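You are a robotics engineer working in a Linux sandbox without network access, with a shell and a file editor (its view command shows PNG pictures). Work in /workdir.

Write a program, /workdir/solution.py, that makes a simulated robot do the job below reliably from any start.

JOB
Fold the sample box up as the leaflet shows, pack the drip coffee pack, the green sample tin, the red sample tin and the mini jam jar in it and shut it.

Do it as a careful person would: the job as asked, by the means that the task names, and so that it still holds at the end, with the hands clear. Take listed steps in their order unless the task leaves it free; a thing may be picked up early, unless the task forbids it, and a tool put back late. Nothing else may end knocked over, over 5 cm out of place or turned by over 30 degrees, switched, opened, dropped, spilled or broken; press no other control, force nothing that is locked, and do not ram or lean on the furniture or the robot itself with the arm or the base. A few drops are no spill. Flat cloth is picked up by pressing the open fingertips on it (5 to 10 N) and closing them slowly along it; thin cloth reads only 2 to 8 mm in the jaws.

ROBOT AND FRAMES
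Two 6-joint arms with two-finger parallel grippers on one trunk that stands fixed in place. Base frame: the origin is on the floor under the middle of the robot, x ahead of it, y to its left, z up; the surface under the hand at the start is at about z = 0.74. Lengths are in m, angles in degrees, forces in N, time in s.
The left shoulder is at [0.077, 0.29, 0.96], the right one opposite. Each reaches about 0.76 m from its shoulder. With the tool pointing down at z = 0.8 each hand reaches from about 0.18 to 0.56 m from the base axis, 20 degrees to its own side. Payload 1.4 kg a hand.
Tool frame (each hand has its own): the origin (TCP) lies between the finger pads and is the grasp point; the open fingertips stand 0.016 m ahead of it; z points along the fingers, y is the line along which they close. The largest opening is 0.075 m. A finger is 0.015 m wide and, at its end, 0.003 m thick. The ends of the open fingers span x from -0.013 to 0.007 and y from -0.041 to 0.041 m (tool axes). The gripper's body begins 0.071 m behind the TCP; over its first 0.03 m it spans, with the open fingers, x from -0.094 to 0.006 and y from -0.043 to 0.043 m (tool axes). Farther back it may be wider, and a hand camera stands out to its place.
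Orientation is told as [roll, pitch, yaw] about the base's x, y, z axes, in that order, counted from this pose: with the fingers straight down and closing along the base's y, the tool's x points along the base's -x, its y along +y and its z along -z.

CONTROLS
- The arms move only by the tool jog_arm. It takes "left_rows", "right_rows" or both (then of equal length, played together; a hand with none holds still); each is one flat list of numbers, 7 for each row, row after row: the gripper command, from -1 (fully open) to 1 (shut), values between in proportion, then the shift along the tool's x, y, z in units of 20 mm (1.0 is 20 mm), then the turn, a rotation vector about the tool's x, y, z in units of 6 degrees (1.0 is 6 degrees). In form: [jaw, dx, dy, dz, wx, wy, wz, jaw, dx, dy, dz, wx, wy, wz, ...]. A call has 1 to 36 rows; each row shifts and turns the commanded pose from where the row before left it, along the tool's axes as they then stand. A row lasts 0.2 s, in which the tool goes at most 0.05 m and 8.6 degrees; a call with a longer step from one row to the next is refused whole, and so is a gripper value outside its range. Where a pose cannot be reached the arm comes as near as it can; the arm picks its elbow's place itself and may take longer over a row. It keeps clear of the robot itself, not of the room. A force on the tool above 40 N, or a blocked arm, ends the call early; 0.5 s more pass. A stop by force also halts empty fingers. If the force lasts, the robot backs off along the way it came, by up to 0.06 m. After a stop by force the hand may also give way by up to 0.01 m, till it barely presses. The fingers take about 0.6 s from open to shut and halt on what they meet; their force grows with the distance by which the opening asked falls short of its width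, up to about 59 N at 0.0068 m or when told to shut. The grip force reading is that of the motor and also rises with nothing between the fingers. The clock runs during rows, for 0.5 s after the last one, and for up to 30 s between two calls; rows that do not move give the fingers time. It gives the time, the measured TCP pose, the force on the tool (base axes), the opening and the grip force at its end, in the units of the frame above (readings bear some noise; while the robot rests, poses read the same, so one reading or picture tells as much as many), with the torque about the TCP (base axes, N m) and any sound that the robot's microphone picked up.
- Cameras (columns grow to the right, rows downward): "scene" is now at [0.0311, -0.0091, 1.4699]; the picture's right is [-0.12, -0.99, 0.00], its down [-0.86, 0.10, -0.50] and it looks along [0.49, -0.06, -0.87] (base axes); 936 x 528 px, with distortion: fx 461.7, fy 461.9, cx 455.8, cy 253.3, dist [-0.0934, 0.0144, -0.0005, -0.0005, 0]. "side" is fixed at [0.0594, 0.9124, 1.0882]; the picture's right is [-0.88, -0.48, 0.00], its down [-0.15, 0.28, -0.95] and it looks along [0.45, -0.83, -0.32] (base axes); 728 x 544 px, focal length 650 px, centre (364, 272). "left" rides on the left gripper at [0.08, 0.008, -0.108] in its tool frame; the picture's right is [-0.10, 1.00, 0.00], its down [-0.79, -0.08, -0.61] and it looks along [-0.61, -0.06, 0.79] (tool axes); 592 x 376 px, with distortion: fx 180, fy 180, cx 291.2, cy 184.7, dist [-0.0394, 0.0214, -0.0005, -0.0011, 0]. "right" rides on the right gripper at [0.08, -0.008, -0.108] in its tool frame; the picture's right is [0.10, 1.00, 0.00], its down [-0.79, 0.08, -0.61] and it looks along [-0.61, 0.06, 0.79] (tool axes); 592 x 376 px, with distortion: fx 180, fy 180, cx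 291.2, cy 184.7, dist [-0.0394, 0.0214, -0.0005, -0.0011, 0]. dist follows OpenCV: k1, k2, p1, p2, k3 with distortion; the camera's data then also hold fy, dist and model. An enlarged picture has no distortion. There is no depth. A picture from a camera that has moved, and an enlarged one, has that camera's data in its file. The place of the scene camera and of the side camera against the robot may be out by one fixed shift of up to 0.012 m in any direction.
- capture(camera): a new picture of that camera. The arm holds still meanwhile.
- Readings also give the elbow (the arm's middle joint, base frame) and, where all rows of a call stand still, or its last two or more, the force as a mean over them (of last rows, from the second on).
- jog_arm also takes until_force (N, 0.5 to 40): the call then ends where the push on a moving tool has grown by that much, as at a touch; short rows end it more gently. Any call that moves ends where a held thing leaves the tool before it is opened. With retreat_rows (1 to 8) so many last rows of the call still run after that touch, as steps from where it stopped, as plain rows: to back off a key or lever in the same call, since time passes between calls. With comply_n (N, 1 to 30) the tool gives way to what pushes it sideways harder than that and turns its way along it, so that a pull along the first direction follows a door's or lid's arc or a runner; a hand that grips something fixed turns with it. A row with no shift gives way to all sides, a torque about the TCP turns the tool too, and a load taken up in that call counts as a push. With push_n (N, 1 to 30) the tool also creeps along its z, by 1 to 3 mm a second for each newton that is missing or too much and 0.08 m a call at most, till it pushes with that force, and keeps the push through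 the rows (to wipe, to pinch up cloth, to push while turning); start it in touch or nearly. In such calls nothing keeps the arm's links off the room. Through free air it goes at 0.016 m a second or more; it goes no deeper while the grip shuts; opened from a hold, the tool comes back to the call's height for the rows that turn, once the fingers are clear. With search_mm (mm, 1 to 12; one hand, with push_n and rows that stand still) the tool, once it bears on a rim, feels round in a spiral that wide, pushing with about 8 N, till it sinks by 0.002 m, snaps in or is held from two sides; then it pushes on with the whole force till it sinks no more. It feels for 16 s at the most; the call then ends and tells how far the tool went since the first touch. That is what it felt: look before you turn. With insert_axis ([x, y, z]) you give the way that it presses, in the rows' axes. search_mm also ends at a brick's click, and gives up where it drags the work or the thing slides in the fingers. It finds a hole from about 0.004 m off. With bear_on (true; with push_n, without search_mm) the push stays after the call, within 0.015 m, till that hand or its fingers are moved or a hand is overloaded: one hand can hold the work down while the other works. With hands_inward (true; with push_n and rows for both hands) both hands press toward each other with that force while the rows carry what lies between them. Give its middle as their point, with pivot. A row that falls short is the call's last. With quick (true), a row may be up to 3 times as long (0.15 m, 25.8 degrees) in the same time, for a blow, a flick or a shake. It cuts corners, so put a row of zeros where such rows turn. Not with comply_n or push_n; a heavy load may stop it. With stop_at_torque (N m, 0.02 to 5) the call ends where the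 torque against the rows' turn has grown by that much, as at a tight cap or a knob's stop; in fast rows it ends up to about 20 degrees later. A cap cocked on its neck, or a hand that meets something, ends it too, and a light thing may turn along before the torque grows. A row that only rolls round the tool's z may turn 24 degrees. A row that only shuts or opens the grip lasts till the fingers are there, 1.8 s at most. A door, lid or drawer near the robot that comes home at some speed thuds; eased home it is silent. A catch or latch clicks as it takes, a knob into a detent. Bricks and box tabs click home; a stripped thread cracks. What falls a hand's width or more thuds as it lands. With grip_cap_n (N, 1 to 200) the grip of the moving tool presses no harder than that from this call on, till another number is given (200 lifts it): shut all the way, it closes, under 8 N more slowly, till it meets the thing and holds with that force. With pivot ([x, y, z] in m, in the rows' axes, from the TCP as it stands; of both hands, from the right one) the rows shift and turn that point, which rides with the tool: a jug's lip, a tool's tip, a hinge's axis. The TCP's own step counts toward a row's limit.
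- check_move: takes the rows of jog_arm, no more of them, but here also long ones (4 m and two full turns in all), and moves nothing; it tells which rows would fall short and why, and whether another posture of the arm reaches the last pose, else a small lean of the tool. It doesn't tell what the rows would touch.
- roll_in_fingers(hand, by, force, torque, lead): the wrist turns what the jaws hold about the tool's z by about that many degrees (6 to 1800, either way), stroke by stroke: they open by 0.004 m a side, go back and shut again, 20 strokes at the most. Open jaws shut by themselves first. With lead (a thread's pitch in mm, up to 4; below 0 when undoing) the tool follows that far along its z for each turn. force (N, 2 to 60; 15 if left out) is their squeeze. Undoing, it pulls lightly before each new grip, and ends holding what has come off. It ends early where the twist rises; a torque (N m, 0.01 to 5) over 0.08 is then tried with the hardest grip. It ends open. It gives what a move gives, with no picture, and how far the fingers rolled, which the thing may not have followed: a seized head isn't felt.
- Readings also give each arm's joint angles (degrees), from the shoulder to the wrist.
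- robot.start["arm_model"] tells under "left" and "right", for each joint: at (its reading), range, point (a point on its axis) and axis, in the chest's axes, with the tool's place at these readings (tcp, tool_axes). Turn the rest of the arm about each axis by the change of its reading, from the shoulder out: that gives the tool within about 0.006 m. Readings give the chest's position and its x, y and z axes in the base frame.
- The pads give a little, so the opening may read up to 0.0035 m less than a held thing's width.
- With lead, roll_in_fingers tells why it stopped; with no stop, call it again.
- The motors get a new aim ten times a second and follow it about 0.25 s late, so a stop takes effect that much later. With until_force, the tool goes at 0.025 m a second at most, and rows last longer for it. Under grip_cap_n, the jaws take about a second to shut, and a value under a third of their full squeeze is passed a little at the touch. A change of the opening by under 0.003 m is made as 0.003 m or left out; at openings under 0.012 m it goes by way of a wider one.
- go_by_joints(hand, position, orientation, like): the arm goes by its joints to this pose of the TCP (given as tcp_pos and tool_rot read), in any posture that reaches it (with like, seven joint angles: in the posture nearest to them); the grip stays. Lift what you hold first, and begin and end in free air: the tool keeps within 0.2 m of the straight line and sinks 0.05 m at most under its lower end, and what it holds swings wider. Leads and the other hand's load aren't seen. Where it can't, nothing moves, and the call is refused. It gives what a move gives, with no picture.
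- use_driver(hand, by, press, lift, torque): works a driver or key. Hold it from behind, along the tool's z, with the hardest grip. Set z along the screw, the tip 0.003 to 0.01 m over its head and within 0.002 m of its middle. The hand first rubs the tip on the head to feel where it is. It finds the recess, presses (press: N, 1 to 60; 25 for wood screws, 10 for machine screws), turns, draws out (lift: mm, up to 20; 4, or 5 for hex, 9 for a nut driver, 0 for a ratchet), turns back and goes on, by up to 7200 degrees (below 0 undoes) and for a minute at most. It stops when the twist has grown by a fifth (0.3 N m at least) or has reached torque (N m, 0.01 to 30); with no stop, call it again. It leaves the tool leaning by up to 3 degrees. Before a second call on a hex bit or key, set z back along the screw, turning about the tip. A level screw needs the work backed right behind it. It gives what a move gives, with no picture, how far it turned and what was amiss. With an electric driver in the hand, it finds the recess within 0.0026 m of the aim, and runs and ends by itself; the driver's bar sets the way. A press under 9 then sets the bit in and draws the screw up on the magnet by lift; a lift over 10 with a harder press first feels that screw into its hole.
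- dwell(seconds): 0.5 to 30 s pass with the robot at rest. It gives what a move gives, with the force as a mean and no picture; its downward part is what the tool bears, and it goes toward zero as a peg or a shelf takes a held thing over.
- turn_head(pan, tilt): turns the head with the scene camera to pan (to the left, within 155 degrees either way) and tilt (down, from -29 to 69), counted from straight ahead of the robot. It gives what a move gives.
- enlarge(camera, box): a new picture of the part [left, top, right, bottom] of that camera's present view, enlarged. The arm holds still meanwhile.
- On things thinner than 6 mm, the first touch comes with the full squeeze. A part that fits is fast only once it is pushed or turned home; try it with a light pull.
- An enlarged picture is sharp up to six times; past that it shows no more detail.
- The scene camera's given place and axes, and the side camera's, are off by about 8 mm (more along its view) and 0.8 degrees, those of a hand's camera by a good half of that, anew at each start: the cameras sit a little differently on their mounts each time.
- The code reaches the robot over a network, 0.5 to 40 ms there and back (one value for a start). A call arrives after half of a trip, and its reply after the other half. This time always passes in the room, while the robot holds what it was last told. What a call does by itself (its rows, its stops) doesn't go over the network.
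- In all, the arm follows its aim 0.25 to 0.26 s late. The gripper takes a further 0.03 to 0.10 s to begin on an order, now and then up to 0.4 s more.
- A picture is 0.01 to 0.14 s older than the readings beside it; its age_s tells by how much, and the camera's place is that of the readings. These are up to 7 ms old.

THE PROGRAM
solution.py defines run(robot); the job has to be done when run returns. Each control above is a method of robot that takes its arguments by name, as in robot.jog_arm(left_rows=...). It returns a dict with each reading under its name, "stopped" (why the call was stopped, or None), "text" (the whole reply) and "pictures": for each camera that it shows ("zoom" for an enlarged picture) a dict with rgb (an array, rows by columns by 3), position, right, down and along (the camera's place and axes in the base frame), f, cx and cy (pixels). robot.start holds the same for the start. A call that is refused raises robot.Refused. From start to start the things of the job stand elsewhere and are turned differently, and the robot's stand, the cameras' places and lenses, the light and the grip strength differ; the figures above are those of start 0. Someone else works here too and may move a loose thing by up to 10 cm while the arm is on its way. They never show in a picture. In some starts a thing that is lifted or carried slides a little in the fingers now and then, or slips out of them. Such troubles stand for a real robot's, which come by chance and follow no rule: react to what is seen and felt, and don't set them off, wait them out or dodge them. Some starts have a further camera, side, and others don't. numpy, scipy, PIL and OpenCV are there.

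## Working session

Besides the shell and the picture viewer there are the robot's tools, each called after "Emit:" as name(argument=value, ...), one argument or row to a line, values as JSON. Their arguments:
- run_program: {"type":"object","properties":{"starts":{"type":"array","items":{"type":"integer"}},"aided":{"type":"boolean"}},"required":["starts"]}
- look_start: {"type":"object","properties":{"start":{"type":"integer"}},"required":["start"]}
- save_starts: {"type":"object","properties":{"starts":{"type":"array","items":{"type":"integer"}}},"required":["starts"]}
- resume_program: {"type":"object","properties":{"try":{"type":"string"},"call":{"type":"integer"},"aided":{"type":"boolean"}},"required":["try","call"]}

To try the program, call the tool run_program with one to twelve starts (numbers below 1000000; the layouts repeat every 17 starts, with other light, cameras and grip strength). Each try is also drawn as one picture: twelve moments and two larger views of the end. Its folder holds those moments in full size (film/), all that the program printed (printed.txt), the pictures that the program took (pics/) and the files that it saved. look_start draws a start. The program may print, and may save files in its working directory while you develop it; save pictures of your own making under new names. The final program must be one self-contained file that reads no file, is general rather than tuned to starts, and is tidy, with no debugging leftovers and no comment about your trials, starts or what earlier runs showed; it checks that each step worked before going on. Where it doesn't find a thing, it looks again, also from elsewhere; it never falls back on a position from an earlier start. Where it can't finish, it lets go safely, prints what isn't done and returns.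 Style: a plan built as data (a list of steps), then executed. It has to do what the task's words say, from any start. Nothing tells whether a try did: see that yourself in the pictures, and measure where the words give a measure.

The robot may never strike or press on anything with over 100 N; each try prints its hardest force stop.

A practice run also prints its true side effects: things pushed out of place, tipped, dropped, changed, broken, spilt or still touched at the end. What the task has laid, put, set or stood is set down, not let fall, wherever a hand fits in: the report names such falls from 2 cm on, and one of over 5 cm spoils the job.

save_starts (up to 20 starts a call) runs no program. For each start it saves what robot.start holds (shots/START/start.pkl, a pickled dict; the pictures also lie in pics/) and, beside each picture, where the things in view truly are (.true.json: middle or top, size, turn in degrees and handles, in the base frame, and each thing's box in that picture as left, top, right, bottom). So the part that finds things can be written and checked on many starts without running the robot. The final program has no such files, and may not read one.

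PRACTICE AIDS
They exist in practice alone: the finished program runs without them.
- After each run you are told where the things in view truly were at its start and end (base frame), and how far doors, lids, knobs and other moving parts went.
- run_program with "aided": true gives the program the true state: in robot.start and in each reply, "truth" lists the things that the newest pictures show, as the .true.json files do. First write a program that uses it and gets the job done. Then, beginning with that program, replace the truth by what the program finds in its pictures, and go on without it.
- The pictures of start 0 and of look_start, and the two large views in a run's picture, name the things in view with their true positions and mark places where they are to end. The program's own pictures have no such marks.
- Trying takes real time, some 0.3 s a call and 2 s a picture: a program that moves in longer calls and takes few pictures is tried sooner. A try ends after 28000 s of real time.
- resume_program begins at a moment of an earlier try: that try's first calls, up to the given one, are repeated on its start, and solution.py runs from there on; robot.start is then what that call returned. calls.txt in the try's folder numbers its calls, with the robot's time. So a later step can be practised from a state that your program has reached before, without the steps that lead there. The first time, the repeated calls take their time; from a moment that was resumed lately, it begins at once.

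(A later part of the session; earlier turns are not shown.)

```bash
cd /workdir; cut -c1-150 runs/152_start87/log.txt
```

```text
140 resumed /workdir/runs/151_start87/steps.pkl fold the right wall up 0.0
140 == 6 fold the right wall up (call 119, real 103) [0.399 0.175 y-34 t0 ]
142   fit [ 3.4 -4.4] -0 err [ 5.7 -8.5] 0.0 R=1/0 (0.2s)
148    in [63. -0.  9.] w 69 65 g 13.9 15 roll -2.0 F [4.6, -2.3, 22.8] -23.0 [-5.  8.] t0 R=1 RW=0]
150    in [62.  1.  7.] w 67 61 g 10.8 15 roll 12.0 F [-0.2, -0.2, 18.5] -19.0 [-5.  8.] 0 R=21 RW=0]
152    in [61.  1.  6.] w 60 58 g 0.1 7 roll 30.0 F [4.1, -2.8, 8.7] -12.0 [-5.  8.] 0 R=10 RW=0]
155   fit [-0.2  0.2] -0 err [ 6.5 -9.3] -0.2 R=8/10 (0.3s)
162    in [67.  0.  8.] w 66 65 g 0.1 15 roll -3.0 F [3.3, -2.6, 23.2] -23.0 [-4.  7.] 0 R=10 RW=0]
163    in [67.  1.  8.] w 60 59 g 5.6 15 roll 12.0 F [-1.8, 1.1, 16.1] -19.0 [-5.  8.] 0 R=29 RW=0]
164    !! stopped in row 3 (left hand): force 40 N c
164    in [73.  2. 10.] w 56 57 g 0.0 7 roll 22.0 F [-3.3, 1.0, 0.0] -12.0 [-8. 10.] 0 R=13 RW=0]
170   fit [-2.2  0.1] -0 err [  6.2 -10.2] -0.4 R=10/13 (0.2s)
178    in [62. -0.  8.] w 68 65 g 12.6 15 roll -3.0 F [4.2, -2.7, 24.0] -23.0 [-3.  8.] 0 R=14 RW=0]
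179    in [64.  1.  7.] w 62 60 g 9.3 15 roll 12.0 F [-0.5, 0.8, 18.3] -19.0 [-4.  8.] 0 R=34 RW=0]
181    in [65. -1.  5.] w 57 58 g 0.1 7 roll 30.0 F [3.4, -1.7, 9.5] -12.0 [-8. 10.] 0 R=45 RW=0]
184   fit [-3.2  2.1] -0 err [ 5.  -8.2] -0.6 R=14/19 (0.3s)
188    !! stopped in row 3 (left hand): force 40 N c
191    in [57.  1.  9.] w 71 65 g 10.6 12 roll -1.0 F [2.1, -0.7, 24.2] -24.0 [-4.  8.] 0 R=21 RW=0]
193    in [57.  2.  7.] w 66 64 g 7.8 12 roll 12.0 F [1.4, -0.1, 19.2] -19.0 [-4.  8.] 0 R=42 RW=0]
194    in [58.  1.  6.] w 58 58 g 0.1 7 roll 30.0 F [2.3, -1.5, 10.0] -12.0 [-5.  9.] 0 R=66 RW=0]
198   fit [-1.3 -0.3] -0 err [ 3.7 -9.5] -0.7 R=25/29 (0.3s)
205    in [55. -0.  9.] w 68 65 g 11.1 12 roll -0.0 F [2.4, -1.3, 24.4] -24.0 [-4. 10.] 0 R=32 RW=0]
207    in [55.  1.  7.] w 64 62 g 0.1 12 roll 13.0 F [3.8, -1.9, 17.2] -19.0 [-4. 10.] 0 R=52 RW=0]
208    in [56. -1.  5.] w 55 54 g 0.1 7 roll 30.0 F [2.5, -1.6, 9.9] -12.0 [-8. 12.] 0 R=69 RW=0]
210    !! stopped in row 7 (left hand): the arm was blocked (hand on something outside) c
210    in [63. -4. 10.] w 42 16 g 2.9 9 roll 35.0 F [0.2, 0.3, 2.8] -12.0 [-24.  23.] 0 R=55 RW=0]
215   fit [-21.4  17.7] -2 err [ 5.2 -6.8] -0.6 R=27/28 (0.3s)
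221    in [54. -1.  8.] w 68 65 g 13.2 12 roll 0.0 F [0.4, -0.8, 24.1] -24.0 [-5.  7.] 0 R=30 RW=0]
223    in [56. -1.  7.] w 63 62 g 7.5 12 roll 14.0 F [0.4, -0.6, 18.2] -20.0 [-6.  8.] 0 R=48 RW=0]
224    !! stopped in row 4 (left hand): force 40 N c
224    in [62. -2.  7.] w 54 49 g 0.0 7 roll 30.0 F [-0.4, 0.1, -0.5] -12.0 [-16.  17.] 0 R=32 RW=0]
229   fit [-12.9   9.7] -1 err [ 3.4 -7.2] 0.1 R=31/32 (0.2s)
235    in [52. -2.  7.] w 69 65 g 14.2 12 roll 0.0 F [0.4, 0.1, 24.9] -24.0 [-3.  7.] 0 R=34 RW=0]
237    in [54. -1.  6.] w 61 61 g 5.4 12 roll 14.0 F [1.5, 0.2, 17.7] -20.0 [-3.  7.] 0 R=56 RW=0]
238    in [52. -6.  5.] w 47 46 g 0.6 7 roll 34.0 F [2.3, -1.2, 6.2] -12.0 [-22.  21.] 0 R=63 RW=0]
240    in [51. -6.  6.] w 43 18 g 8.5 9 roll 37.0 F [0.9, -1.6, 10.9] -11.0 [-26.  25.] 0 R=60 RW=0]
244   fit [-22.3  19.2] -3 err [ 4.1 -6. ] -0.1 R=33/32 (0.3s)
247   fit [-3.6  3.2] 0 err [ 0.5 -2.8] 0.1  (0.1s)
249    !! stopped in row 6 (left hand): force 40 N c
258   fit [5.6 4.5] 2 err [ 2.2 -3.2] -0.5  (0.1s)
263   fit [ 2.5 -3.8] -0 err [ 4.7 -7. ] -0.7 R=32/32 (0.3s)
269    in [55. -2.  8.] w 68 65 g 9.8 12 roll 1.0 F [-0.5, 0.4, 24.5] -24.0 [-5.  7.] 0 R=35 RW=0]
271    in [54. -1.  7.] w 62 61 g 0.6 12 roll 14.0 F [1.3, -0.9, 18.2] -19.0 [-5.  7.] 0 R=57 RW=0]
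272    in [55. -4.  5.] w 51 49 g 0.0 7 roll 31.0 F [5.6, -0.9, 6.8] -12.0 [-12.  12.] 0 R=72 RW=0]
274    !! stopped in row 7 (left hand): the arm was blocked (hand on something outside) c
274    in [65. -4. 10.] w 40 18 g 2.2 9 roll 34.0 F [1.1, -0.5, -0.6] -12.0 [-20.  21.] 0 R=63 RW=0]
279   fit [-19.5  17.5] -2 err [ 5.3 -6.5] 0.2 R=35/35 (0.3s)
286    in [50. -3.  7.] w 65 65 g 3.4 12 roll 0.0 F [1.4, -1.1, 23.8] -24.0 [-5.  6.] 0 R=42 RW=0]
287    in [52. -2.  6.] w 58 60 g 0.1 12 roll 13.0 F [0.9, -1.0, 20.0] -19.0 [-5.  6.] 0 R=64 RW=0]
288    in [51. -5.  5.] w 43 41 g 0.1 7 roll 35.0 F [4.0, -2.5, 6.5] -12.0 [-11.  11.] 0 R=93 RW=0]
290    in [49. -7.  5.] w 18 19 g 0.6 9 roll 35.0 F [0.8, -1.9, 7.1] -11.0 [-27.  23.]  R=104 RW=0]
299   fit [-23.5  16.9] -1 err [ 3.8 -7.5] -0.1 R=59/59 (0.7s)
303   fit [-0.6  1.7] 0 err [ 3.1 -5.8] 0.1 R=58/59 (0.3s)
306   fit [-0.2 -0.3] -0 err [ 3.  -6.2] -0.0 R=59/59 (0.3s)
309   fit [ 0.4 -0. ] 0 err [ 3.4 -6.2] 0.1 R=59/59 (0.3s)
```

```bash
cd /workdir; ls; ls src dev; wc -l src/*.py; diff /tmp/f_fold_a.py src/f_fold.py
```

```text
__pycache__
dev
m.png
m0.png
m1.png
m2.png
pics
runs
shots
solution.py
src
start0
dev:
brief.sh
build.sh
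dry.py
fitarm.py
fitk.py
fw.sh
geom0.py
k.py
kin.py
last.sh
lib0.py
lib1.py
logs.sh
mock.py
mont.py
ops1.py
pnp.py
rect.py
replay.py
sub.py
tail.py
top.py
views.py
vt.py

src:
a_model.py
b_sight.py
b_things.py
c_hand.py
d_job.py
e_move.py
f_fold.py
g_front.py
h_lid.py
z_plan.py
  246 src/a_model.py
  249 src/b_sight.py
  132 src/b_things.py
  346 src/c_hand.py
  132 src/d_job.py
  291 src/e_move.py
  164 src/f_fold.py
  200 src/g_front.py
  225 src/h_lid.py
   50 src/z_plan.py
 2035 total
49c49,51
<     if hand.move(*aims, step=0.02, swing=8, grip=grip) and (angle - roll > 42 or angle > top - 8):
---
>     firm = sum(each.force[2] < -17 for each in aims)
>     parts = [(aims[:firm], grip), (aims[firm:], 7)]
>     if all(hand.move(*part, step=0.02, swing=8, rest=0, grip=cap) for part, cap in parts if part) and (angle - roll > 42 or angle > top - 8):
51c53,54
<         hand.move(*[bending(roll, a, least - 0.003) for a in np.linspace(min(angle, top), top, 6)[1:]], step=0.02, rest=2, grip=18)
---
>         hand.move(*[bending(roll, a, least - 0.003) for a in np.linspace(min(angle, top), top, 6)[1:]], step=0.02, rest=2,
>                   grip=18 if firm == len(aims) else 9)
```

```bash
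cd /workdir; cat src/a_model.py; cat /tmp/f_fold_a.py
```

```text
"""Fold the sample box as its leaflet shows, pack the four samples and shut it.

The box is an articulated model that is fitted to the pictures before and after each
step.  The soft arms are first calibrated against the flat blank; they then press by
being commanded beyond the work, as far as the joints' stiffness asks for.

Box frame: origin in the middle of the base, x from the left to the right side wall,
y from the front wall to the lid.  Lengths are in m and angles in degrees unless noted.
"""
from contextlib import suppress
from dataclasses import dataclass, field, replace
from functools import partial

import cv2
import numpy as np
from scipy.ndimage import map_coordinates
from scipy.optimize import least_squares
from scipy.spatial.transform import Rotation

X, Y, Z = np.eye(3)
NONE = np.zeros(3)
HANDS = ("left", "right")
TABLE = 0.74        # height of the table top
HALF = 0.0015       # half the card's thickness
TIP = 0.016         # from the TCP to the fingertips
OPEN = 0.075        # widest opening of the jaws


class Trouble(Exception):
    """A step cannot go on as planned."""


# --------------------------------------------------------------------------- geometry

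def turn(axis, degrees):
    """Rotation matrix about a unit axis."""
    return cv2.Rodrigues(np.radians(degrees) * np.asarray(axis, float))[0]


def twist(vector):
    """Rotation matrix of a rotation vector in radians."""
    return cv2.Rodrigues(np.asarray(vector, float))[0]


def between(first, second):
    """Rotation vector (radians, axes of `first`) from one orientation to another."""
    return Rotation.from_matrix(first.T @ second).as_rotvec()


def tool(roll=0, pitch=0, yaw=0):
    """Tool axes for the robot's roll, pitch and yaw."""
    return turn(Z, yaw) @ turn(Y, pitch) @ turn(X, roll) @ np.diag([-1.0, 1, -1])


def angles_of(axes):
    return Rotation.from_matrix(axes @ np.diag([-1.0, 1, -1])).as_euler("xyz", degrees=True)


def cos(degrees):
    return np.cos(np.radians(degrees))


def sin(degrees):
    return np.sin(np.radians(degrees))


def ray(degrees):
    return np.array([cos(degrees), sin(degrees)])


def unit(vectors):
    return vectors / (np.linalg.norm(vectors, axis=-1, keepdims=True) + 1e-12)


def dot(a, b):
    return (a * b).sum(-1)


# ---------------------------------------------------------------------------- the box

class Panel:
    """A convex piece of the flat blank, hinged to its parent (given in mm)."""

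    def __init__(self, parent, hinge, outward, outline):
        self.parent = parent
        self.hinge = np.r_[hinge, 0] / 1000
        self.outward = np.r_[outward, 0.0]
        self.axis = np.cross(self.outward, Z)
        self.outline = np.c_[outline, np.zeros(len(outline))] / 1000
        self.middle = self.outline.mean(0)
        self.sides = np.roll(self.outline, -1, 0) - self.outline
        normals = unit(np.cross(self.sides, Z))
        self.normals = normals * np.sign(dot(normals, self.outline - self.middle))[:, None]
        self.limits = dot(self.normals, self.outline)

    def holds(self, points):
        """Which points of the flat blank lie on this panel."""
        return (points @ self.normals.T <= self.limits).all(-1)


def blank():
    """The panels of the blank, parents first."""
    def across(parent, near, far, width, end=None):
        end = end or width
        return Panel(parent, (0, near), (0, np.sign(near)),
                     [(-width, near), (width, near), (end, far), (-end, far)])

    panels = {"base": Panel(None, (0, 0), (0, 1), [(-86.5, -79), (86.5, -79), (86.5, 79), (-86.5, 79)]),
              "front wall": across("base", -79, -129.4, 88),
              "wall top": across("front wall", -129.4, -136, 84.4),
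              "inner wall": across("wall top", -136, -183.3, 84.4, 81.1),
              "back wall": across("base", 79, 129.5, 88),
              "lid": across("back wall", 129.5, 277.8, 82.6),
              "flap": across("lid", 277.8, 319.5, 77, 65.5)}
    wall = np.array([(86.5, -76), (137, -76), (137, 76), (86.5, 76)])
    ear = np.array([(90, 76), (135.1, 76), (135.1, 114.2), (125.3, 134.3), (90, 134.3)])
    wing = np.array([(81.5, 136.3), (90.2, 138), (99, 143), (106.4, 151.9), (115.1, 165),
                     (124.2, 181.7), (124.2, 254.6), (81.5, 271)])
    for side, s in (("right", 1), ("left", -1)):
        panels[side + " wall"] = Panel("base", (86.5 * s, 0), (s, 0), wall * (s, 1))
        panels[side + " wing"] = Panel("lid", (81.5 * s, 205), (s, 0), wing * (s, 1))
        for end, e in (("back", 1), ("front", -1)):
            panels[f"{side} {end} ear"] = Panel(side + " wall", (112 * s, 76 * e), (0, e), ear * (s, e))
    return panels


PANELS = blank()
NAMES = list(PANELS)


def carried_by(name):
    """The panel and all that hang from it."""
    return [name] + [n for child, p in PANELS.items() if p.parent == name for n in carried_by(child)]


def length_of(name):
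    """How far a panel, with all that hang from it, reaches out from its crease."""
    panel = PANELS[name]
    return max(((PANELS[n].outline - panel.hinge) @ panel.outward).max() for n in carried_by(name))


def rim_points(step=0.005):
    """Points along every panel's outline: panel index, place, outward normal."""
    index, places, normals = [], [], []
    for i, panel in enumerate(PANELS.values()):
        for corner, side, normal in zip(panel.outline, panel.sides, panel.normals):
            length = np.linalg.norm(side)
            for s in np.linspace(0.004, length - 0.004, int(length / step)) * (length > 0.009):
                index.append(i)
                places.append(corner + side * s / length)
                normals.append(normal)
    return np.array(index), np.array(places), np.array(normals)


def face_points(step=0.01):
    """Points spread over every panel's face: panel index, place."""
    grid = np.stack(np.meshgrid(np.arange(-0.135, 0.14, step), np.arange(-0.185, 0.32, step), [0.0]), -1)
    grid = grid.reshape(-1, 3)
    inner = [grid[(grid @ p.normals.T < p.limits - 0.004).all(1)] for p in PANELS.values()]
    return np.repeat(np.arange(len(inner)), [len(g) for g in inner]), np.vstack(inner)


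RIM = rim_points()
FACES = face_points()


class Box:
    """Where the box lies and how far each crease is folded."""

    def __init__(self, place, yaw, angle=None):
        self.centre = np.r_[place[:2], TABLE + HALF]
        self.yaw = yaw
        self.angle = dict(angle or dict.fromkeys(NAMES, 0.0))

    def copy(self):
        return Box(self.centre, self.yaw, self.angle)

    @property
    def axes(self):
        return turn(Z, self.yaw)

    def near(self, other, distance, degrees):
        return np.linalg.norm(self.centre - other.centre) < distance and abs(self.yaw - other.yaw) < degrees

    def at(self, x, y, z=0.0):
        return self.centre + self.axes @ [x, y, z]

    def of(self, points):
        return (points - self.centre) @ self.axes

    def contains(self, point):
        return np.abs(self.of(point)[:2]).max() < 0.08

    def frames(self):
        """Rotation and shift of each panel, from the flat blank to the base frame."""
        found = {"base": (self.axes, self.centre)}
        for name in NAMES[1:]:
            panel = PANELS[name]
            axes, shift = found[panel.parent]
            fold = turn(panel.axis, self.angle[name])
            found[name] = axes @ fold, shift + axes @ (panel.hinge - fold @ panel.hinge)
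        return np.array([f[0] for f in found.values()]), np.array([f[1] for f in found.values()])

    def outlines(self):
        return [p.outline @ axes.T + shift for p, axes, shift in zip(PANELS.values(), *self.frames())]


def first_hit(frames, eye, points, skip):
    """For the rays from `eye` through `points`: how far behind each point the nearest
    panel other than `skip` lies (inf for none), and that panel's index."""
    rays = points - eye
    far = np.linalg.norm(rays, axis=1)
    depth = np.full((len(NAMES), len(points)), np.inf)
    for i, (panel, axes, shift) in enumerate(zip(PANELS.values(), *frames)):
        start, way = (eye - shift) @ axes, rays @ axes
        share = -start[2] / np.where(np.abs(way[:, 2]) < 1e-9, 1e-9, way[:, 2])
        hit = (share > 0) & (skip != i) & panel.holds(start + share[:, None] * way)
        depth[i, hit] = (share[hit] - 1) * far[hit]
    return depth.min(0), depth.argmin(0)



class Plane:
    """The upright plane across a crease: u runs outward from the crease, z upward."""

    def __init__(self, box, name, along=0.0):
        panel = PANELS[name]
        self.origin = box.at(*(panel.hinge + along * np.abs(panel.axis)))
        self.out = box.axes @ panel.outward
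        self.outer = int(panel.outward.sum())     # the finger on the outer side
        if name == "right wall" and box.yaw < -42:  # beyond the wrist's range the hand turns round
            self.outer = -self.outer

    def way(self, u, z):
        return u * self.out + z * Z

    def at(self, u, z):
        return self.origin + self.way(u, z)

    def of(self, point):
        return np.array([self.out, Z]) @ (point - self.origin)

    def axes(self, roll, lean=0):
        """Tool axes for closing in the plane; roll lifts the outer finger, lean tips the hand sideways."""
        across = self.outer * self.out
        return turn(np.cross(self.out, Z), roll) @ np.c_[np.cross(Z, across), across, -Z] @ turn(Y, lean)


# ------------------------------------------------------------------ folding the panels

def span(length, inset, angle, roll):
    """Opening at which the outer finger holds a panel at an angle, the inner one `inset` inside its crease."""
    if angle - roll < 90:
        return length * cos(angle - roll) + inset * cos(roll) + HALF
    return (inset * sin(angle) + HALF) / sin(angle - roll)


def stroke(hand, plane, length, angle, lean, top, last_roll=40, dwell=5, press=22):
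    """Bend a panel up by one stroke, to `top` at the most.

    The inner finger pins the card beside the crease.  The outer one closes on the panel's
    edge and lifts it as the hand rolls about the inner fingertip."""
    flat = angle < 13
    angle = 0 if flat else angle
    grip = 15 if flat else 12
    roll = first_roll = -2.3 if flat else np.interp(angle, [13, 35, 70], [-0.5, 1, 12])
    inset = min(0.045, (OPEN - 0.0055 - length * cos(angle - roll)) / cos(roll))
    aim = Aim(plane.at(-inset, HALF), plane.axes(roll, lean), OPEN, -plane.outer)
    hand.insist(aim.raised(0.008))
    hand.settle()

    def pressing(force, share):
        return hand.bearable(aim.but(force=-force * Z, torque=np.cross(share * OPEN * plane.out, -force * Z), rows=2))

    hand.insist(pressing(7, 0.5), pressing(press + 2, 0.5 * flat))
    hand.trim = np.zeros(6)
    aim = aim.but(tip=hand.tip(aim.finger))
    inset = np.clip(-plane.of(aim.tip)[0], inset - 0.004, inset + 0.002)
    hand.insist(pressing(press + 2, 0.5 * flat).but(width=span(length, inset, angle, roll), squeeze=0.008, rows=4), rest=3, grip=grip)
    if flat:
        inset = np.clip(hand.width - length - HALF, inset - 0.006, inset)
    edge = length * sin(angle - roll) - inset * sin(roll)

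    def bending(roll, angle, least):
        width = span(length, inset, angle, roll)
        return hand.bearable(aim.but(axes=plane.axes(roll, lean), width=width, force=-press * Z,
                                     squeeze=np.clip(width - least, 0, 0.007)), 0.08)

    aims = []
    for roll in first_roll + (last_roll - first_roll) * np.array([0.17, 0.34, 0.5, 0.64, 0.77, 0.89, 1]):
        angle = np.clip(roll + np.degrees(np.arcsin(min(1, (inset * sin(roll) + edge) / length))), angle, roll + 75)
        aims.append(bending(roll, min(angle, top), span(length, inset, top, roll)))
        if angle > top - 8 or aims[-1].force[2] > -12.5 or not hand.solve(aims[-1].but(axes=plane.axes(roll + 6, lean))):
            break
    if hand.move(*aims, step=0.02, swing=8, grip=grip) and (angle - roll > 42 or angle > top - 8):
        least = span(length, inset, top, roll)
        hand.move(*[bending(roll, a, least - 0.003) for a in np.linspace(min(angle, top), top, 6)[1:]], step=0.02, rest=2, grip=18)
        if dwell and hand.width < least + 0.004:
            hand.link.wait(dwell)
    width, back = hand.width, max(first_roll, 4)
    aim = aim.but(tip=hand.tip(aim.finger))
    opening = [aim.but(axes=plane.axes(roll - (roll - back) * k / 8, lean), width=width + (OPEN - width) * k / 4, force=-11 * Z)
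               for k in range(1, 5)]
    aim = aim.but(axes=plane.axes(back, lean))
    hand.insist(*opening, aim.but(force=-8 * Z), aim, aim.raised(0.008), step=0.02, rest=0)


def fold(job, name, goal, top, along=0.0, lean=0, wish=0, **options):
    """Fold a panel up with the left hand till it stays at `goal` or more; `wish` is worth one more stroke."""
    def over(box):
        plane = Plane(box, name, along)
        return Aim(plane.at(0.005, 0.075), plane.axes(0, lean))

    moved = False
    for _ in range(18):
        job.watch(job.left, over, {name: (0, 110)})
        angle = job.box.angle[name]
        if angle >= max(goal, wish):
            return
        moved = not moved and bring_back(job)
        if not moved:
            stroke(job.left, Plane(job.box, name, along), length_of(name), angle, lean, top, **options)
            wish = wish if angle < 66 else 0
    raise Trouble(f"the {name} does not stay up")


def hold_down(job, hand, place, axes, width, force=20):
    """Press the card to the table, so that the other hand can work on it."""
    def landing(box):
        return Aim(box.at(*place), box.axes @ axes, width)

    job.watch(hand, lambda box: landing(box).raised(0.075))
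    if bring_back(job):
        job.watch(hand, lambda box: landing(box).raised(0.075))
    aim = landing(job.box)
    hand.insist(aim.raised(0.01), aim.but(force=-4 * Z, rows=2))
    if np.linalg.norm(hand.tip() - aim.tip) > 0.025:
        raise Trouble("the hand does not get down to hold the box")
    hand.insist(hand.bearable(aim.but(tip=hand.tip(), force=-force * Z)), step=0.015)


def hold_base(job):
    hold_down(job, job.left, (0.025, 0.02, HALF), turn(X, -8) @ tool(0, -15, 0), 0.012)


def fold_ear(job, side, end, goal):
    """Sweep an ear in with one finger; a back ear is then pinched flat to its wall, to set it."""
    name, s, e = f"{side} {end} ear", 1 if side == "right" else -1, 1 if end == "back" else -1
    hand = job.left if end == "back" else job.right
    sweeping = turn(Y, 6 * s) @ tool(0, -30 * (e < 0), 90)
    pinching = turn(X, -16) @ tool(0, 0, 90)

    def aim(box, out, inward, axes=sweeping, finger=-s, width=0.045, push=(0, 0), height=0.01, **more):
        """`out` runs from the ear's crease along its wall, `inward` toward the box's middle."""
        lead = 0 if axes is pinching else 0.0065 if e > 0 else 0.016
        return Aim(box.at(s * (0.0865 - inward), e * (0.076 + lead + out), height), box.axes @ axes, width, finger,
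                   box.axes @ [-s * push[1], e * push[0], 0], **more)

    for attempt in range(5):
        job.watch(hand, lambda box: aim(box, 0.034, -0.02, height=0.075), {name: (0, 130 if attempt or job.box.angle[name] > 20 else 20)})
        angle, at = job.box.angle[name], partial(aim, job.box)
        if angle >= goal:
            return
        if angle < 45 or end == "front":
            hand.insist(at(0.034, -0.02, height=0.013))
            hand.settle(0.004)
            hand.trim = np.zeros(6)
            arc = [at(*0.034 * ray(a), push=2.2 * ray(a + 90)) for a in range(15, 91, 15)]
            hand.move(at(0.034, -0.005), *arc, at(-0.006, 0.034, push=(-2.2, 0)), at(-0.019, 0.031, push=(-2.4, 0)), step=0.02)
            if end == "front":
                job.link.wait(5)
            hand.insist(at(-0.002, 0.034, push=(-1.2, 0)), at(0.012, 0.034, push=(-0.5, 0)), at(0.028, 0.03), step=0.025, rest=0)
        if end == "back":
            at = partial(at, axes=pinching, finger=s, width=0.055, height=0.014)
            hand.insist(at(0.042, 0.032))
            hand.settle(0.004)
            hand.trim = np.zeros(6)
            hand.move(at(0.01, 0.03, push=(-2, 0)), at(-0.02, 0.03, push=(-2.5, 0)), step=0.02)
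            hand.move(at(-0.02, 0.028, width=0.034, push=(-2, 0), rows=2), at(-0.02, 0.012, width=0.014, push=(-1, 0), rows=3), rest=4, grip=10)
            job.link.wait(5)
            hand.insist(at(-0.02, 0.03, rows=3), at(0.022, 0.03), rest=0)
        hand.let_go()
    raise Trouble(f"the {name} does not stay in")


def fold_back_ears(job):
    hold_down(job, job.right, (0, -0.15 if job.box.angle["front wall"] < 20 else -0.035, HALF), tool(0, -28, 90), OPEN)
    for side in ("right", "left"):
        fold_ear(job, side, "back", 85)
    job.right.let_go()


def check_back_ears(job):
    """Fold the back ears in again if a hand has pushed them out, for they would stop the back wall."""
    ears = dict.fromkeys(("left back ear", "right back ear"), (60, 112))
    job.watch(job.left, lambda box: Aim(box.at(0, 0.11, 0.085), box.axes @ tool(0, 0, 90)), ears)
    if min(job.box.angle[name] for name in ears) < 85:
        fold_back_ears(job)
        job.park(job.right)


def fold_front_ears(job):
    hold_base(job)
    for side in ("right", "left"):
        fold_ear(job, side, "front", 60)
    job.left.let_go()
    job.park(job.right)
```

```bash
cd /workdir; cp /tmp/f_fold_a.py src/f_fold.py; cat src/c_hand.py src/d_job.py
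```

```text
# --------------------------------------------------------------------------- the arms

JOINTS = [0, 1, 3, 4, 5, 6]                             # the third reading is a dummy
STIFFNESS = np.array([80, 80, 80, 10, 10, 10.0])        # of the joint servos, N m / rad
FLEX = np.array([0.03, 0.03, 0.03, 0.55, 0.55, 0.55])   # unseen by the encoders, degrees / N m
MASSES = np.array([1.47, 0.98, 0.47, 0.4, 0.75])        # links and gripper, kg
SPARE = np.array([2, 2, 18, 2, 2, 2])                   # of each joint's range, degrees
DECK = (0.2, 0.865)                                     # the hands stay ahead of or above the robot's deck
BULK = np.array([(0.08, 0, -0.108)] + [(x, y, -0.071) for x in (0.006, -0.094) for y in (-0.043, 0.043)])


@dataclass
class Aim:
    """Where a fingertip is to be and what it is to exert there.

    `finger` is -1 or 1 for the finger on that side of the tool's y, 0 for between them.
    `squeeze` asks the jaws for that much less than `width`."""
    tip: np.ndarray
    axes: np.ndarray
    width: float = OPEN
    finger: int = 0
    force: np.ndarray = field(default_factory=NONE.copy)
    torque: np.ndarray = field(default_factory=NONE.copy)
    squeeze: float = 0.0
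    rows: int = 1

    @property
    def tcp(self):
        return self.tip - self.axes @ [0, self.finger * self.width / 2, TIP]

    @property
    def jaw(self):
        return float(np.clip(1 - 2 * (self.width - self.squeeze) / OPEN, -1, 1))

    def but(self, **changes):
        return replace(self, **changes)

    def near(self, other):
        return np.linalg.norm(self.tip - other.tip) < 0.03 and np.linalg.norm(between(self.axes, other.axes)) < 0.5

    def raised(self, height):
        """The same pose higher up, and exerting nothing."""
        return Aim(self.tip + height * Z, self.axes, self.width, self.finger, squeeze=self.squeeze)


class Arm:
    """Kinematics of one arm, with the errors that calibration finds."""

    def __init__(self, start, name):
        model = start["arm_model"][name]
        self.home, self.range = np.array(model["at"])[JOINTS], np.array(model["range"])[JOINTS]
        self.points = np.array(model["point"])[JOINTS] + start["chest position"]
        self.spindles = unit(np.array(model["axis"])[JOINTS])
        self.tcp = np.array(model["tcp"]) + start["chest position"]
        self.tool = Rotation.from_matrix(np.array(model["tool_axes"]).T).as_matrix()
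        self.offsets, self.shift = np.zeros(6), np.zeros(3)

    def from_shoulder(self, point):
        """The level way from the shoulder to a point."""
        return (point - self.points[0] - self.shift) * [1, 1, 0]

    def forward(self, joints):
        """TCP, tool axes, and a point on and the direction of each joint's axis."""
        axes, shift, points, spindles = np.eye(3), np.zeros(3), [], []
        for point, spindle, angle in zip(self.points, self.spindles, joints - self.home):
            points.append(axes @ point + shift)
            spindles.append(axes @ spindle)
            rotation = turn(spindle, angle)
            axes, shift = axes @ rotation, shift + axes @ (point - rotation @ point)
        return axes @ self.tcp + shift, axes @ self.tool, np.array(points), np.array(spindles)

    def inverse(self, tcp, axes, joints):
        """Joint angles near the given ones for a pose, and by how far they miss it."""
        for _ in range(60):
            place, now, points, spindles = self.forward(joints)
            error = np.r_[tcp - place, 0.2 * now @ between(now, axes)]
            if np.linalg.norm(error) < 5e-5:
                break
            jacobian = np.r_[np.cross(spindles, place - points).T, 0.2 * spindles.T]
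            step = np.degrees(np.linalg.solve(jacobian.T @ jacobian + 2e-5 * np.eye(6), jacobian.T @ error))
            joints = np.clip(joints + step * min(1, 25 / np.abs(step).max()), *self.range.T)
        return joints, np.linalg.norm(error)

    def loads(self, joints, aim=None):
        """Torques on the joints from the arm's weight, and those that an aim's push needs."""
        tcp, axes, points, spindles = self.forward(joints)
        centres = np.array([(points[1] + points[2]) / 2, (points[2] + points[3]) / 2, points[4], points[5],
                            tcp + axes @ [-0.03, 0, -0.09]])
        beyond = np.arange(5) >= np.arange(6)[:, None] - 1
        weight = -9.81 * (np.cross(spindles[:, None], centres - points[:, None])[..., 2] * beyond) @ MASSES
        if aim is None:
            return weight, np.zeros(6)
        contact = tcp + axes @ [0, aim.finger * aim.width / 2, TIP]
        return weight, np.cross(spindles, contact - points) @ aim.force + spindles @ aim.torque

    def command(self, aim, joints):
        """Joint command for an aim, the true joint angles there, and the miss."""
        joints, miss = self.inverse(aim.tcp - self.shift, aim.axes, joints)
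        weight, push = self.loads(joints, aim)
        return joints - self.offsets - FLEX * (weight - push) + np.degrees(push / STIFFNESS), joints, miss

    def true_pose(self, joints, aim=None):
        weight, push = self.loads(joints, aim)
        tcp, axes, _, _ = self.forward(joints + self.offsets + FLEX * (weight - push))
        return tcp + self.shift, axes


class Hand:
    """Moves one arm by aims and takes its camera's pictures."""

    def __init__(self, link, name):
        self.link, self.name = link, name
        self.arm = Arm(link.state, name)
        self.mount = np.zeros(6)
        self.table = None
        self.aim = None
        self.trim = np.zeros(6)
        self.target = self.reading
        self.adrift = True

    @property
    def reading(self):
        return np.array(self.link.state[self.name + "_tcp_pos"]), tool(*self.link.state[self.name + "_tool_rot"])

    @property
    def joints(self):
        return np.array(self.link.state[self.name + "_joint angles"])[JOINTS]

    @property
    def width(self):
        return min(self.link.state[self.name + "_opening"], OPEN)

    @property
    def axes(self):
        return self.arm.true_pose(self.joints, self.aim)[1]

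    def tip(self, finger=0):
        tcp, axes = self.arm.true_pose(self.joints, self.aim)
        return tcp + axes @ [0, finger * self.width / 2, TIP]

    def here(self, **changes):
        """An aim at the present pose."""
        return Aim(self.tip(), self.axes, self.width).but(**changes)

    def solve(self, aim, joints=None):
        """Joint command and true joint angles for an aim, or None where it is out of reach."""
        for seed in (self.joints if joints is None else joints, np.array([0, 60, 60, 40, 90, 0.0])):
            command, found, miss = self.arm.command(aim, seed)
            if miss < 0.003:
                return command, found
        return None

    def can(self, *aims):
        """Whether the arm has room for these aims, within its joints' range and clear of its deck."""
        for aim in aims:
            solved = self.solve(aim)
            if solved is None or (np.abs(solved[0] - self.arm.range.mean(1)) > np.ptp(self.arm.range, axis=1) / 2 - SPARE).any():
                return False
            tcp, axes, _, _ = self.arm.forward(solved[0])
            x, _, z = (tcp + BULK @ axes.T).T
            if ((x < DECK[0]) & (z < DECK[1])).any():
                return False
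        return True

    def drawn_in(self, aim):
        """An aim in free air, moved toward the shoulder if it lies too far out."""
        outward = unit(self.arm.from_shoulder(aim.tip))
        nearer = (aim.but(tip=aim.tip - pull * outward) for pull in np.arange(0, 0.1, 0.012))
        return next(filter(self.can, nearer), aim)

    def bearable(self, aim, limit=0.09):
        """The aim with no more force than a command within `limit` of it gives."""
        solved = self.solve(aim)
        lead = np.linalg.norm(self.arm.forward(solved[0])[0] - self.arm.forward(solved[1] - self.arm.offsets)[0]) if solved else 0
        share = limit / max(lead, limit)
        return aim.but(force=share * aim.force, torque=share * aim.torque)

    def move(self, *aims, step=0.03, swing=7, rest=1, grip=None):
        """Go through the aims in straight lines; tells whether the arm ran to the end."""
        rows, joints, (tcp, axes) = [], self.joints, self.target
        for aim in aims:
            solved = self.solve(aim, joints)
            if solved is None:
                raise Trouble(f"the {self.name} hand cannot reach {aim.tip.round(3).tolist()}")
            joints = solved[1]
            goal, goal_axes, _, _ = self.arm.forward(solved[0] + self.trim)
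            spin = between(axes, goal_axes)
            count = max(aim.rows, int(np.ceil(max(np.linalg.norm(goal - tcp) / step,
                                                  np.degrees(np.linalg.norm(spin)) / swing))))
            for _ in range(count):
                rows.append([aim.jaw, *(axes.T @ (goal - tcp) / count / 0.02), *(np.degrees(spin) / count / 6)])
                axes = axes @ twist(spin / count)
            tcp = goal
        rows += [[aims[-1].jaw] + [0] * 6] * rest
        self.aim, self.target = aims[-1], (tcp, axes)
        options = {} if grip is None else {"grip_cap_n": grip}
        for first in range(0, len(rows), 36):
            flat = [float(value) for row in rows[first:first + 36] for value in row]
            reply = self.link.call("jog_arm", **{self.name + "_rows": flat}, **options)
            if reply["stopped"] or any("out of reach" in key for key in reply):
                self.aim, self.target, self.adrift = self.aim.raised(0), self.reading, True
                self.trim = np.zeros(6)
                return False
        return True

    def insist(self, *aims, **options):
        """Move, and after a stop go on to the last aim."""
        return self.move(*aims, **options) or self.move(aims[-1], **options)

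    def swing_to(self, aim):
        """Go by the joints through free air; the grip stays."""
        solved = self.solve(aim)
        if solved is None:
            raise Trouble(f"the {self.name} hand cannot reach {aim.tip.round(3).tolist()}")
        tcp, axes, _, _ = self.arm.forward(solved[0])
        self.trim = np.zeros(6)
        try:
            reply = self.link.call("go_by_joints", hand=self.name, position=tcp.tolist(),
                                   orientation=angles_of(axes).tolist(), like=np.insert(solved[0], 2, 0).tolist())
        except self.link.robot.Refused:
            self.insist(aim)
            return
        self.aim, self.adrift = aim, bool(reply["stopped"])
        self.target = self.reading if self.adrift else (tcp, axes)

    def rise(self, height):
        """Go straight up, if the fingertips are lower than this above the table; far out the hand tips to get there."""
        self.trim = np.zeros(6)
        lack = TABLE + height - min(self.tip(-1)[2], self.tip(1)[2])
        if lack < 0.006:
            return
        across = np.cross(unit(self.arm.from_shoulder(self.tip())), Z)
        aims = [self.here(tip=self.tip() + share * lack * Z, axes=turn(across, tilt) @ self.axes)
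                for share in (1, 0.8, 0.6) for tilt in (0, 6, 12, 20)]
        aim = next(filter(self.can, aims), None) or next(filter(self.solve, aims), None)
        if aim:
            self.insist(aim, rest=0)

    def let_go(self, height=0.07):
        """Stop pressing and go straight up."""
        self.insist(self.aim.raised(0), self.aim.raised(0.03), self.drawn_in(self.aim.raised(height)), rest=0)

    def travel(self, aim, height=0.085):
        """Go to an aim in free air, over the box."""
        if not aim.near(self.here(tip=np.r_[self.tip(aim.finger)[:2], aim.tip[2]])):
            self.rise(height)
            self.swing_to(self.drawn_in(aim.raised(max(0, TABLE + height - aim.tip[2]))))
        elif self.adrift:
            self.swing_to(self.here())
        self.trim = np.zeros(6)
        self.insist(aim)

    def follow(self, aims, offset=NONE, tolerance=0.004, most=0.03, tries=3, grip=None):
        """Go through aims under load, carrying along an offset that makes up for the arm's lag."""
        for aim in aims:
            for _ in range(tries):
                self.insist(aim.but(tip=aim.tip + offset), rest=0, step=0.02, grip=grip)
                error = aim.tip - self.tip(aim.finger)
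                offset = np.clip(offset + 0.85 * error, -most, most)
                if np.linalg.norm(error) < tolerance:
                    break
        return offset

    def settle(self, tolerance=0.002):
        """Trim the joint command until the arm stands at its aim in spite of friction."""
        for _ in range(3):
            if np.linalg.norm(self.arm.true_pose(self.joints, self.aim)[0] - self.aim.tcp) < tolerance:
                break
            self.trim = self.trim + 0.7 * (self.solve(self.aim)[0] - self.joints)
            self.move(self.aim.but(rows=1))

    def camera_pose(self, joints, mounted, aim=None):
        """True place and axes of the camera, from its nominal pose in the tool frame."""
        tcp, axes = self.arm.true_pose(joints, aim)
        return tcp + axes @ (mounted[0] + self.mount[:3]), axes @ twist(self.mount[3:]) @ mounted[1]

    def parts(self, tcp, axes):
        """Corner points of the two fingers and of the body's front at a pose."""
        finger = np.array([(7, 0, 16), (-13, 0, 16), (7, 3, 16), (7, 16, -25), (7, 21, -52), (7, 0, -60),
                           (-60, 0, -35), (-80, 0, -70)]) / 1000 + self.width / 2 * Y
        body = np.array([(7, 42, -56), (10, 40, -82), (10, 30, -125)]) / 1000
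        return [tcp + part @ axes.T for part in (finger, finger * [1, -1, 1], np.r_[body, body * [1, -1, 1]])]

    def solids(self):
        """Corner points of solids that cover the whole arm."""
        tcp, axes = self.arm.true_pose(self.joints, self.aim)
        _, _, joints, spindles = self.arm.forward(self.joints + self.arm.offsets)
        _, shoulder, elbow, pitch, yaw, _ = joints + self.arm.shift
        crook = elbow + 0.3 * turn(spindles[2], -60) @ (pitch - elbow)
        wrist, camera = tcp + np.array([(0, 0, -0.11), BULK[0]]) @ axes.T
        limbs = [(shoulder, elbow, 0.05), (elbow, crook, 0.05), (crook, pitch, 0.04), (pitch, yaw, 0.055),
                 (yaw, wrist, 0.045), (wrist, camera, 0.022)]
        ball = unit(np.stack(np.meshgrid(*[(-1, 0, 1)] * 3), -1).reshape(-1, 3))
        rail = np.stack(np.meshgrid((-0.045, 0.02), (-0.066, 0.066), (-0.06, -0.1)), -1).reshape(-1, 3)
        return self.parts(tcp, axes) + [tcp + rail @ axes.T] + [np.r_[a + r * ball, b + r * ball] for a, b, r in limbs]

    def look(self, hidden=()):
        """A picture of the hand's camera, with the gripper and the `hidden` solids left out."""
        view = View(self.link.picture(self.name), self.table)
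        tcp, axes = self.reading
        for part in self.parts(tcp, axes):
            view.hide(part)
        view.joints, view.mounted = self.joints, (axes.T @ (view.eye - tcp), axes.T @ view.axes)
        view.eye, view.axes = self.camera_pose(view.joints, view.mounted, self.aim)
        for part in hidden:
            view.hide(part)
        self.table = view.classify().table
        return view

    def calibrate(self, views):
        """Find the joint offsets, the base's shift and the camera's mount from fitted views."""
        spread = np.r_[[3.0] * 6, 0.015, 0.015, 0.005, [0.005] * 3, [0.01] * 3]

        def misfit(values):
            self.arm.offsets, self.arm.shift, self.mount = np.split(values * spread, [6, 9])
            errors = []
            for view in views:
                eye, axes = self.camera_pose(view.joints, view.mounted)
                tip = view.mounted[1].T @ (TIP * Z - view.mounted[0])
                errors += [(view.eye + view.axes @ tip - eye - axes @ tip) / 0.001, between(axes, view.axes) / 0.005]
            return np.r_[np.ravel(errors), values]

        start = np.r_[self.arm.offsets, self.arm.shift, self.mount] / spread
        errors = misfit(least_squares(misfit, start, loss="soft_l1").x)[:-len(spread)]
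        return 0.001 * np.linalg.norm(errors.reshape(-1, 2, 3)[:, 0], axis=1)


class Link:
    """The robot's newest readings, and the clicks that it has heard."""

    def __init__(self, robot):
        self.robot, self.state, self.clicks = robot, dict(robot.start), 0

    def call(self, control, **arguments):
        reply = getattr(self.robot, control)(**arguments)
        self.state.update(reply)
        self.clicks += sum(line.count("click") for line in reply["text"].split("\n") if line.startswith("heard"))
        return reply

    def picture(self, camera):
        return self.robot.capture(camera=camera)["pictures"][camera]

    def wait(self, seconds):
        self.call("dwell", seconds=seconds)


# ------------------------------------------------------------------ looking at the work

class Job:
    """The robot, and what is known about the things before it."""

    def __init__(self, robot):
        self.link = Link(robot)
        self.left, self.right = self.hands = [Hand(self.link, name) for name in HANDS]
        self.box = Box((0.4, 0.15), 0)
        self.samples = samples()
        self.head_error = (NONE, NONE)
        self.table = self.room = self.pan = self.station = None

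    def park(self, hand, wide=False):
        """Take a hand out of the other's way or, if `wide`, out of the scene camera's too."""
        side = 1 if hand is self.left else -1
        place = (0.25, 0.46 * side, 0.96) if wide else (0.27, 0.15 + 0.33 * side, 0.92)
        if np.linalg.norm(hand.tip() - place) > 0.04:
            hand.rise(0.12)
            hand.swing_to(Aim(np.array(place), tool(), hand.width))

    def clear_hands(self):
        """Stop pressing, let go, draw the fingers back and take both hands away."""
        for hand in self.hands:
            with suppress(Trouble, self.link.robot.Refused):
                hand.trim = np.zeros(6)
                free = hand.here(width=min(OPEN, hand.width + 0.02), rows=4)
                hand.insist(free, hand.drawn_in(free.but(tip=free.tip - 0.04 * free.axes[:, 2] + 0.02 * Z)))
            with suppress(Trouble, self.link.robot.Refused):
                self.park(hand, wide=True)

    def overview(self):
        """A picture of the scene camera, whose own error is taken out."""
        view = View(self.link.picture("scene"), self.table)
        view.nudge(*self.head_error)
        view.sway = (0.004, 0.2)
        for solid in self.left.solids() + self.right.solids():
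            view.hide(solid, 2)
        self.table = view.classify().table
        return view

    def look(self, hand):
        """A picture of one hand's camera, with the other hand left out."""
        return hand.look((self.right if hand is self.left else self.left).solids())

    def stand_back(self):
        """A picture of the scene camera with both hands out of its way."""
        for hand in self.hands:
            self.park(hand, wide=True)
        return self.overview()

    def watch(self, hand, pose, unsure=()):
        """Bring a hand to the aim `pose(box)` and measure the box and the `unsure` creases from there."""
        for attempt in range(4):
            aim = pose(self.box)
            hand.travel(hand.drawn_in(aim.raised(0.02 * (attempt % 2))))
            found = fit_box([self.overview(), self.look(hand)], self.box, unsure)
            if found:
                self.box = found
                if aim.near(pose(found)):
                    return
            elif attempt:
                self.park(hand, wide=True)
                self.box = fit_box([self.overview()], self.box, unsure) or self.box
        raise Trouble("the box is lost from sight")


def find_blank(job):
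    """Find the flat blank; its place in the scene picture fixes the common frame."""
    for job.pan in (8, 25, -8):
        job.link.call("turn_head", pan=job.pan, tilt=62)
        view = job.stand_back()
        eye, axes = view.eye, view.axes
        search_box(view, job.box, range(-180, 180, 4))
        view.sway = (0.008, 0.8)
        (share,), (count,) = refine([view], job.box, (11, 7, 3, 3))
        if share > 0.7 and count > 120:
            job.head_error = (view.eye - eye, axes @ between(axes, view.axes))
            job.room = Room(view)
            return
    raise Trouble("the flat box is not to be seen")


def calibrate(job, side):
    """Calibrate one arm by pictures of the flat blank from several postures."""
    hand = getattr(job, side)
    y = job.box.centre[1]
    if hand is job.left:
        y = np.clip(y, 0.08, 0.25)
        poses = [(0.40, y + 0.05, tool(0, -10, 0)), (0.39, y + 0.12, tool(30, -15, 0)),
                 (0.39, y - 0.04, tool(-35, -15, 0)), (0.37, y + 0.12, tool(0, -10, 80)),
                 (0.36, y, turn(Y, 25) @ tool(0, -10, -90)), (0.44, y + 0.08, turn(Y, -30) @ tool(0, 0, -90)),
                 (0.38, y + 0.15, tool(0, -5, -60))]
    else:
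        y = np.clip(y - 0.13, -0.1, 0.08)
        poses = [(0.39, y, tool(0, -20, 15)), (0.38, y, turn(X, 45) @ tool(0, -28, 0)),
                 (0.37, y - 0.05, turn(X, -15) @ tool(0, -22, 0)), (0.36, y + 0.04, tool(0, -35, 90)),
                 (0.34, y, turn(Y, -20) @ tool(0, -25, 90)), (0.36, y - 0.03, tool(10, -10, -45)),
                 (0.40, y, tool(20, -25, 45))]
    seen, good = [], []
    hand.arm.offsets, hand.arm.shift, hand.mount = np.zeros(6), np.zeros(3), np.zeros(6)
    for x, y, axes in poses:
        aim = Aim(np.array([x, y, TABLE + 0.115]), axes, 0.04)
        if not hand.can(aim):
            continue
        hand.swing_to(aim)
        hand.move(aim)
        seen.append(hand.look())
        good = [view for view in seen if place_camera(hand, view, job.box, len(good))]
        if good:
            errors = hand.calibrate(good)
    found = fit_box([job.stand_back()], job.box, ())
    if found and not found.near(job.box, 0.005, 1.5):
        job.box = found
        raise Trouble("the blank has been moved")
    if len(good) < 4 or np.median(errors) > 0.003:
        raise Trouble(f"the {side} arm could not be calibrated")


def place_camera(hand, view, box, known):
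    """Fit a view's camera to the blank, from the pose that `known` earlier views foretell."""
    doubt = 4.0 if known < 2 else 1.5
    view.sway, tries = (0.004 * doubt, doubt), []
    for spin in np.radians(doubt) * np.vstack([NONE, np.eye(3), -np.eye(3)]):
        view.eye, view.axes = hand.camera_pose(view.joints, view.mounted)
        view.nudge(NONE, spin)
        (share,), (count,) = refine([view], box.copy(), (34, 22, 14, 8, 4, 2, 2), slide=1e-5)
        tries.append((count, share, view.eye, view.axes))
    count, share, view.eye, view.axes = max(tries, key=lambda t: t[0])
    return share > 0.7 and count > 50
```

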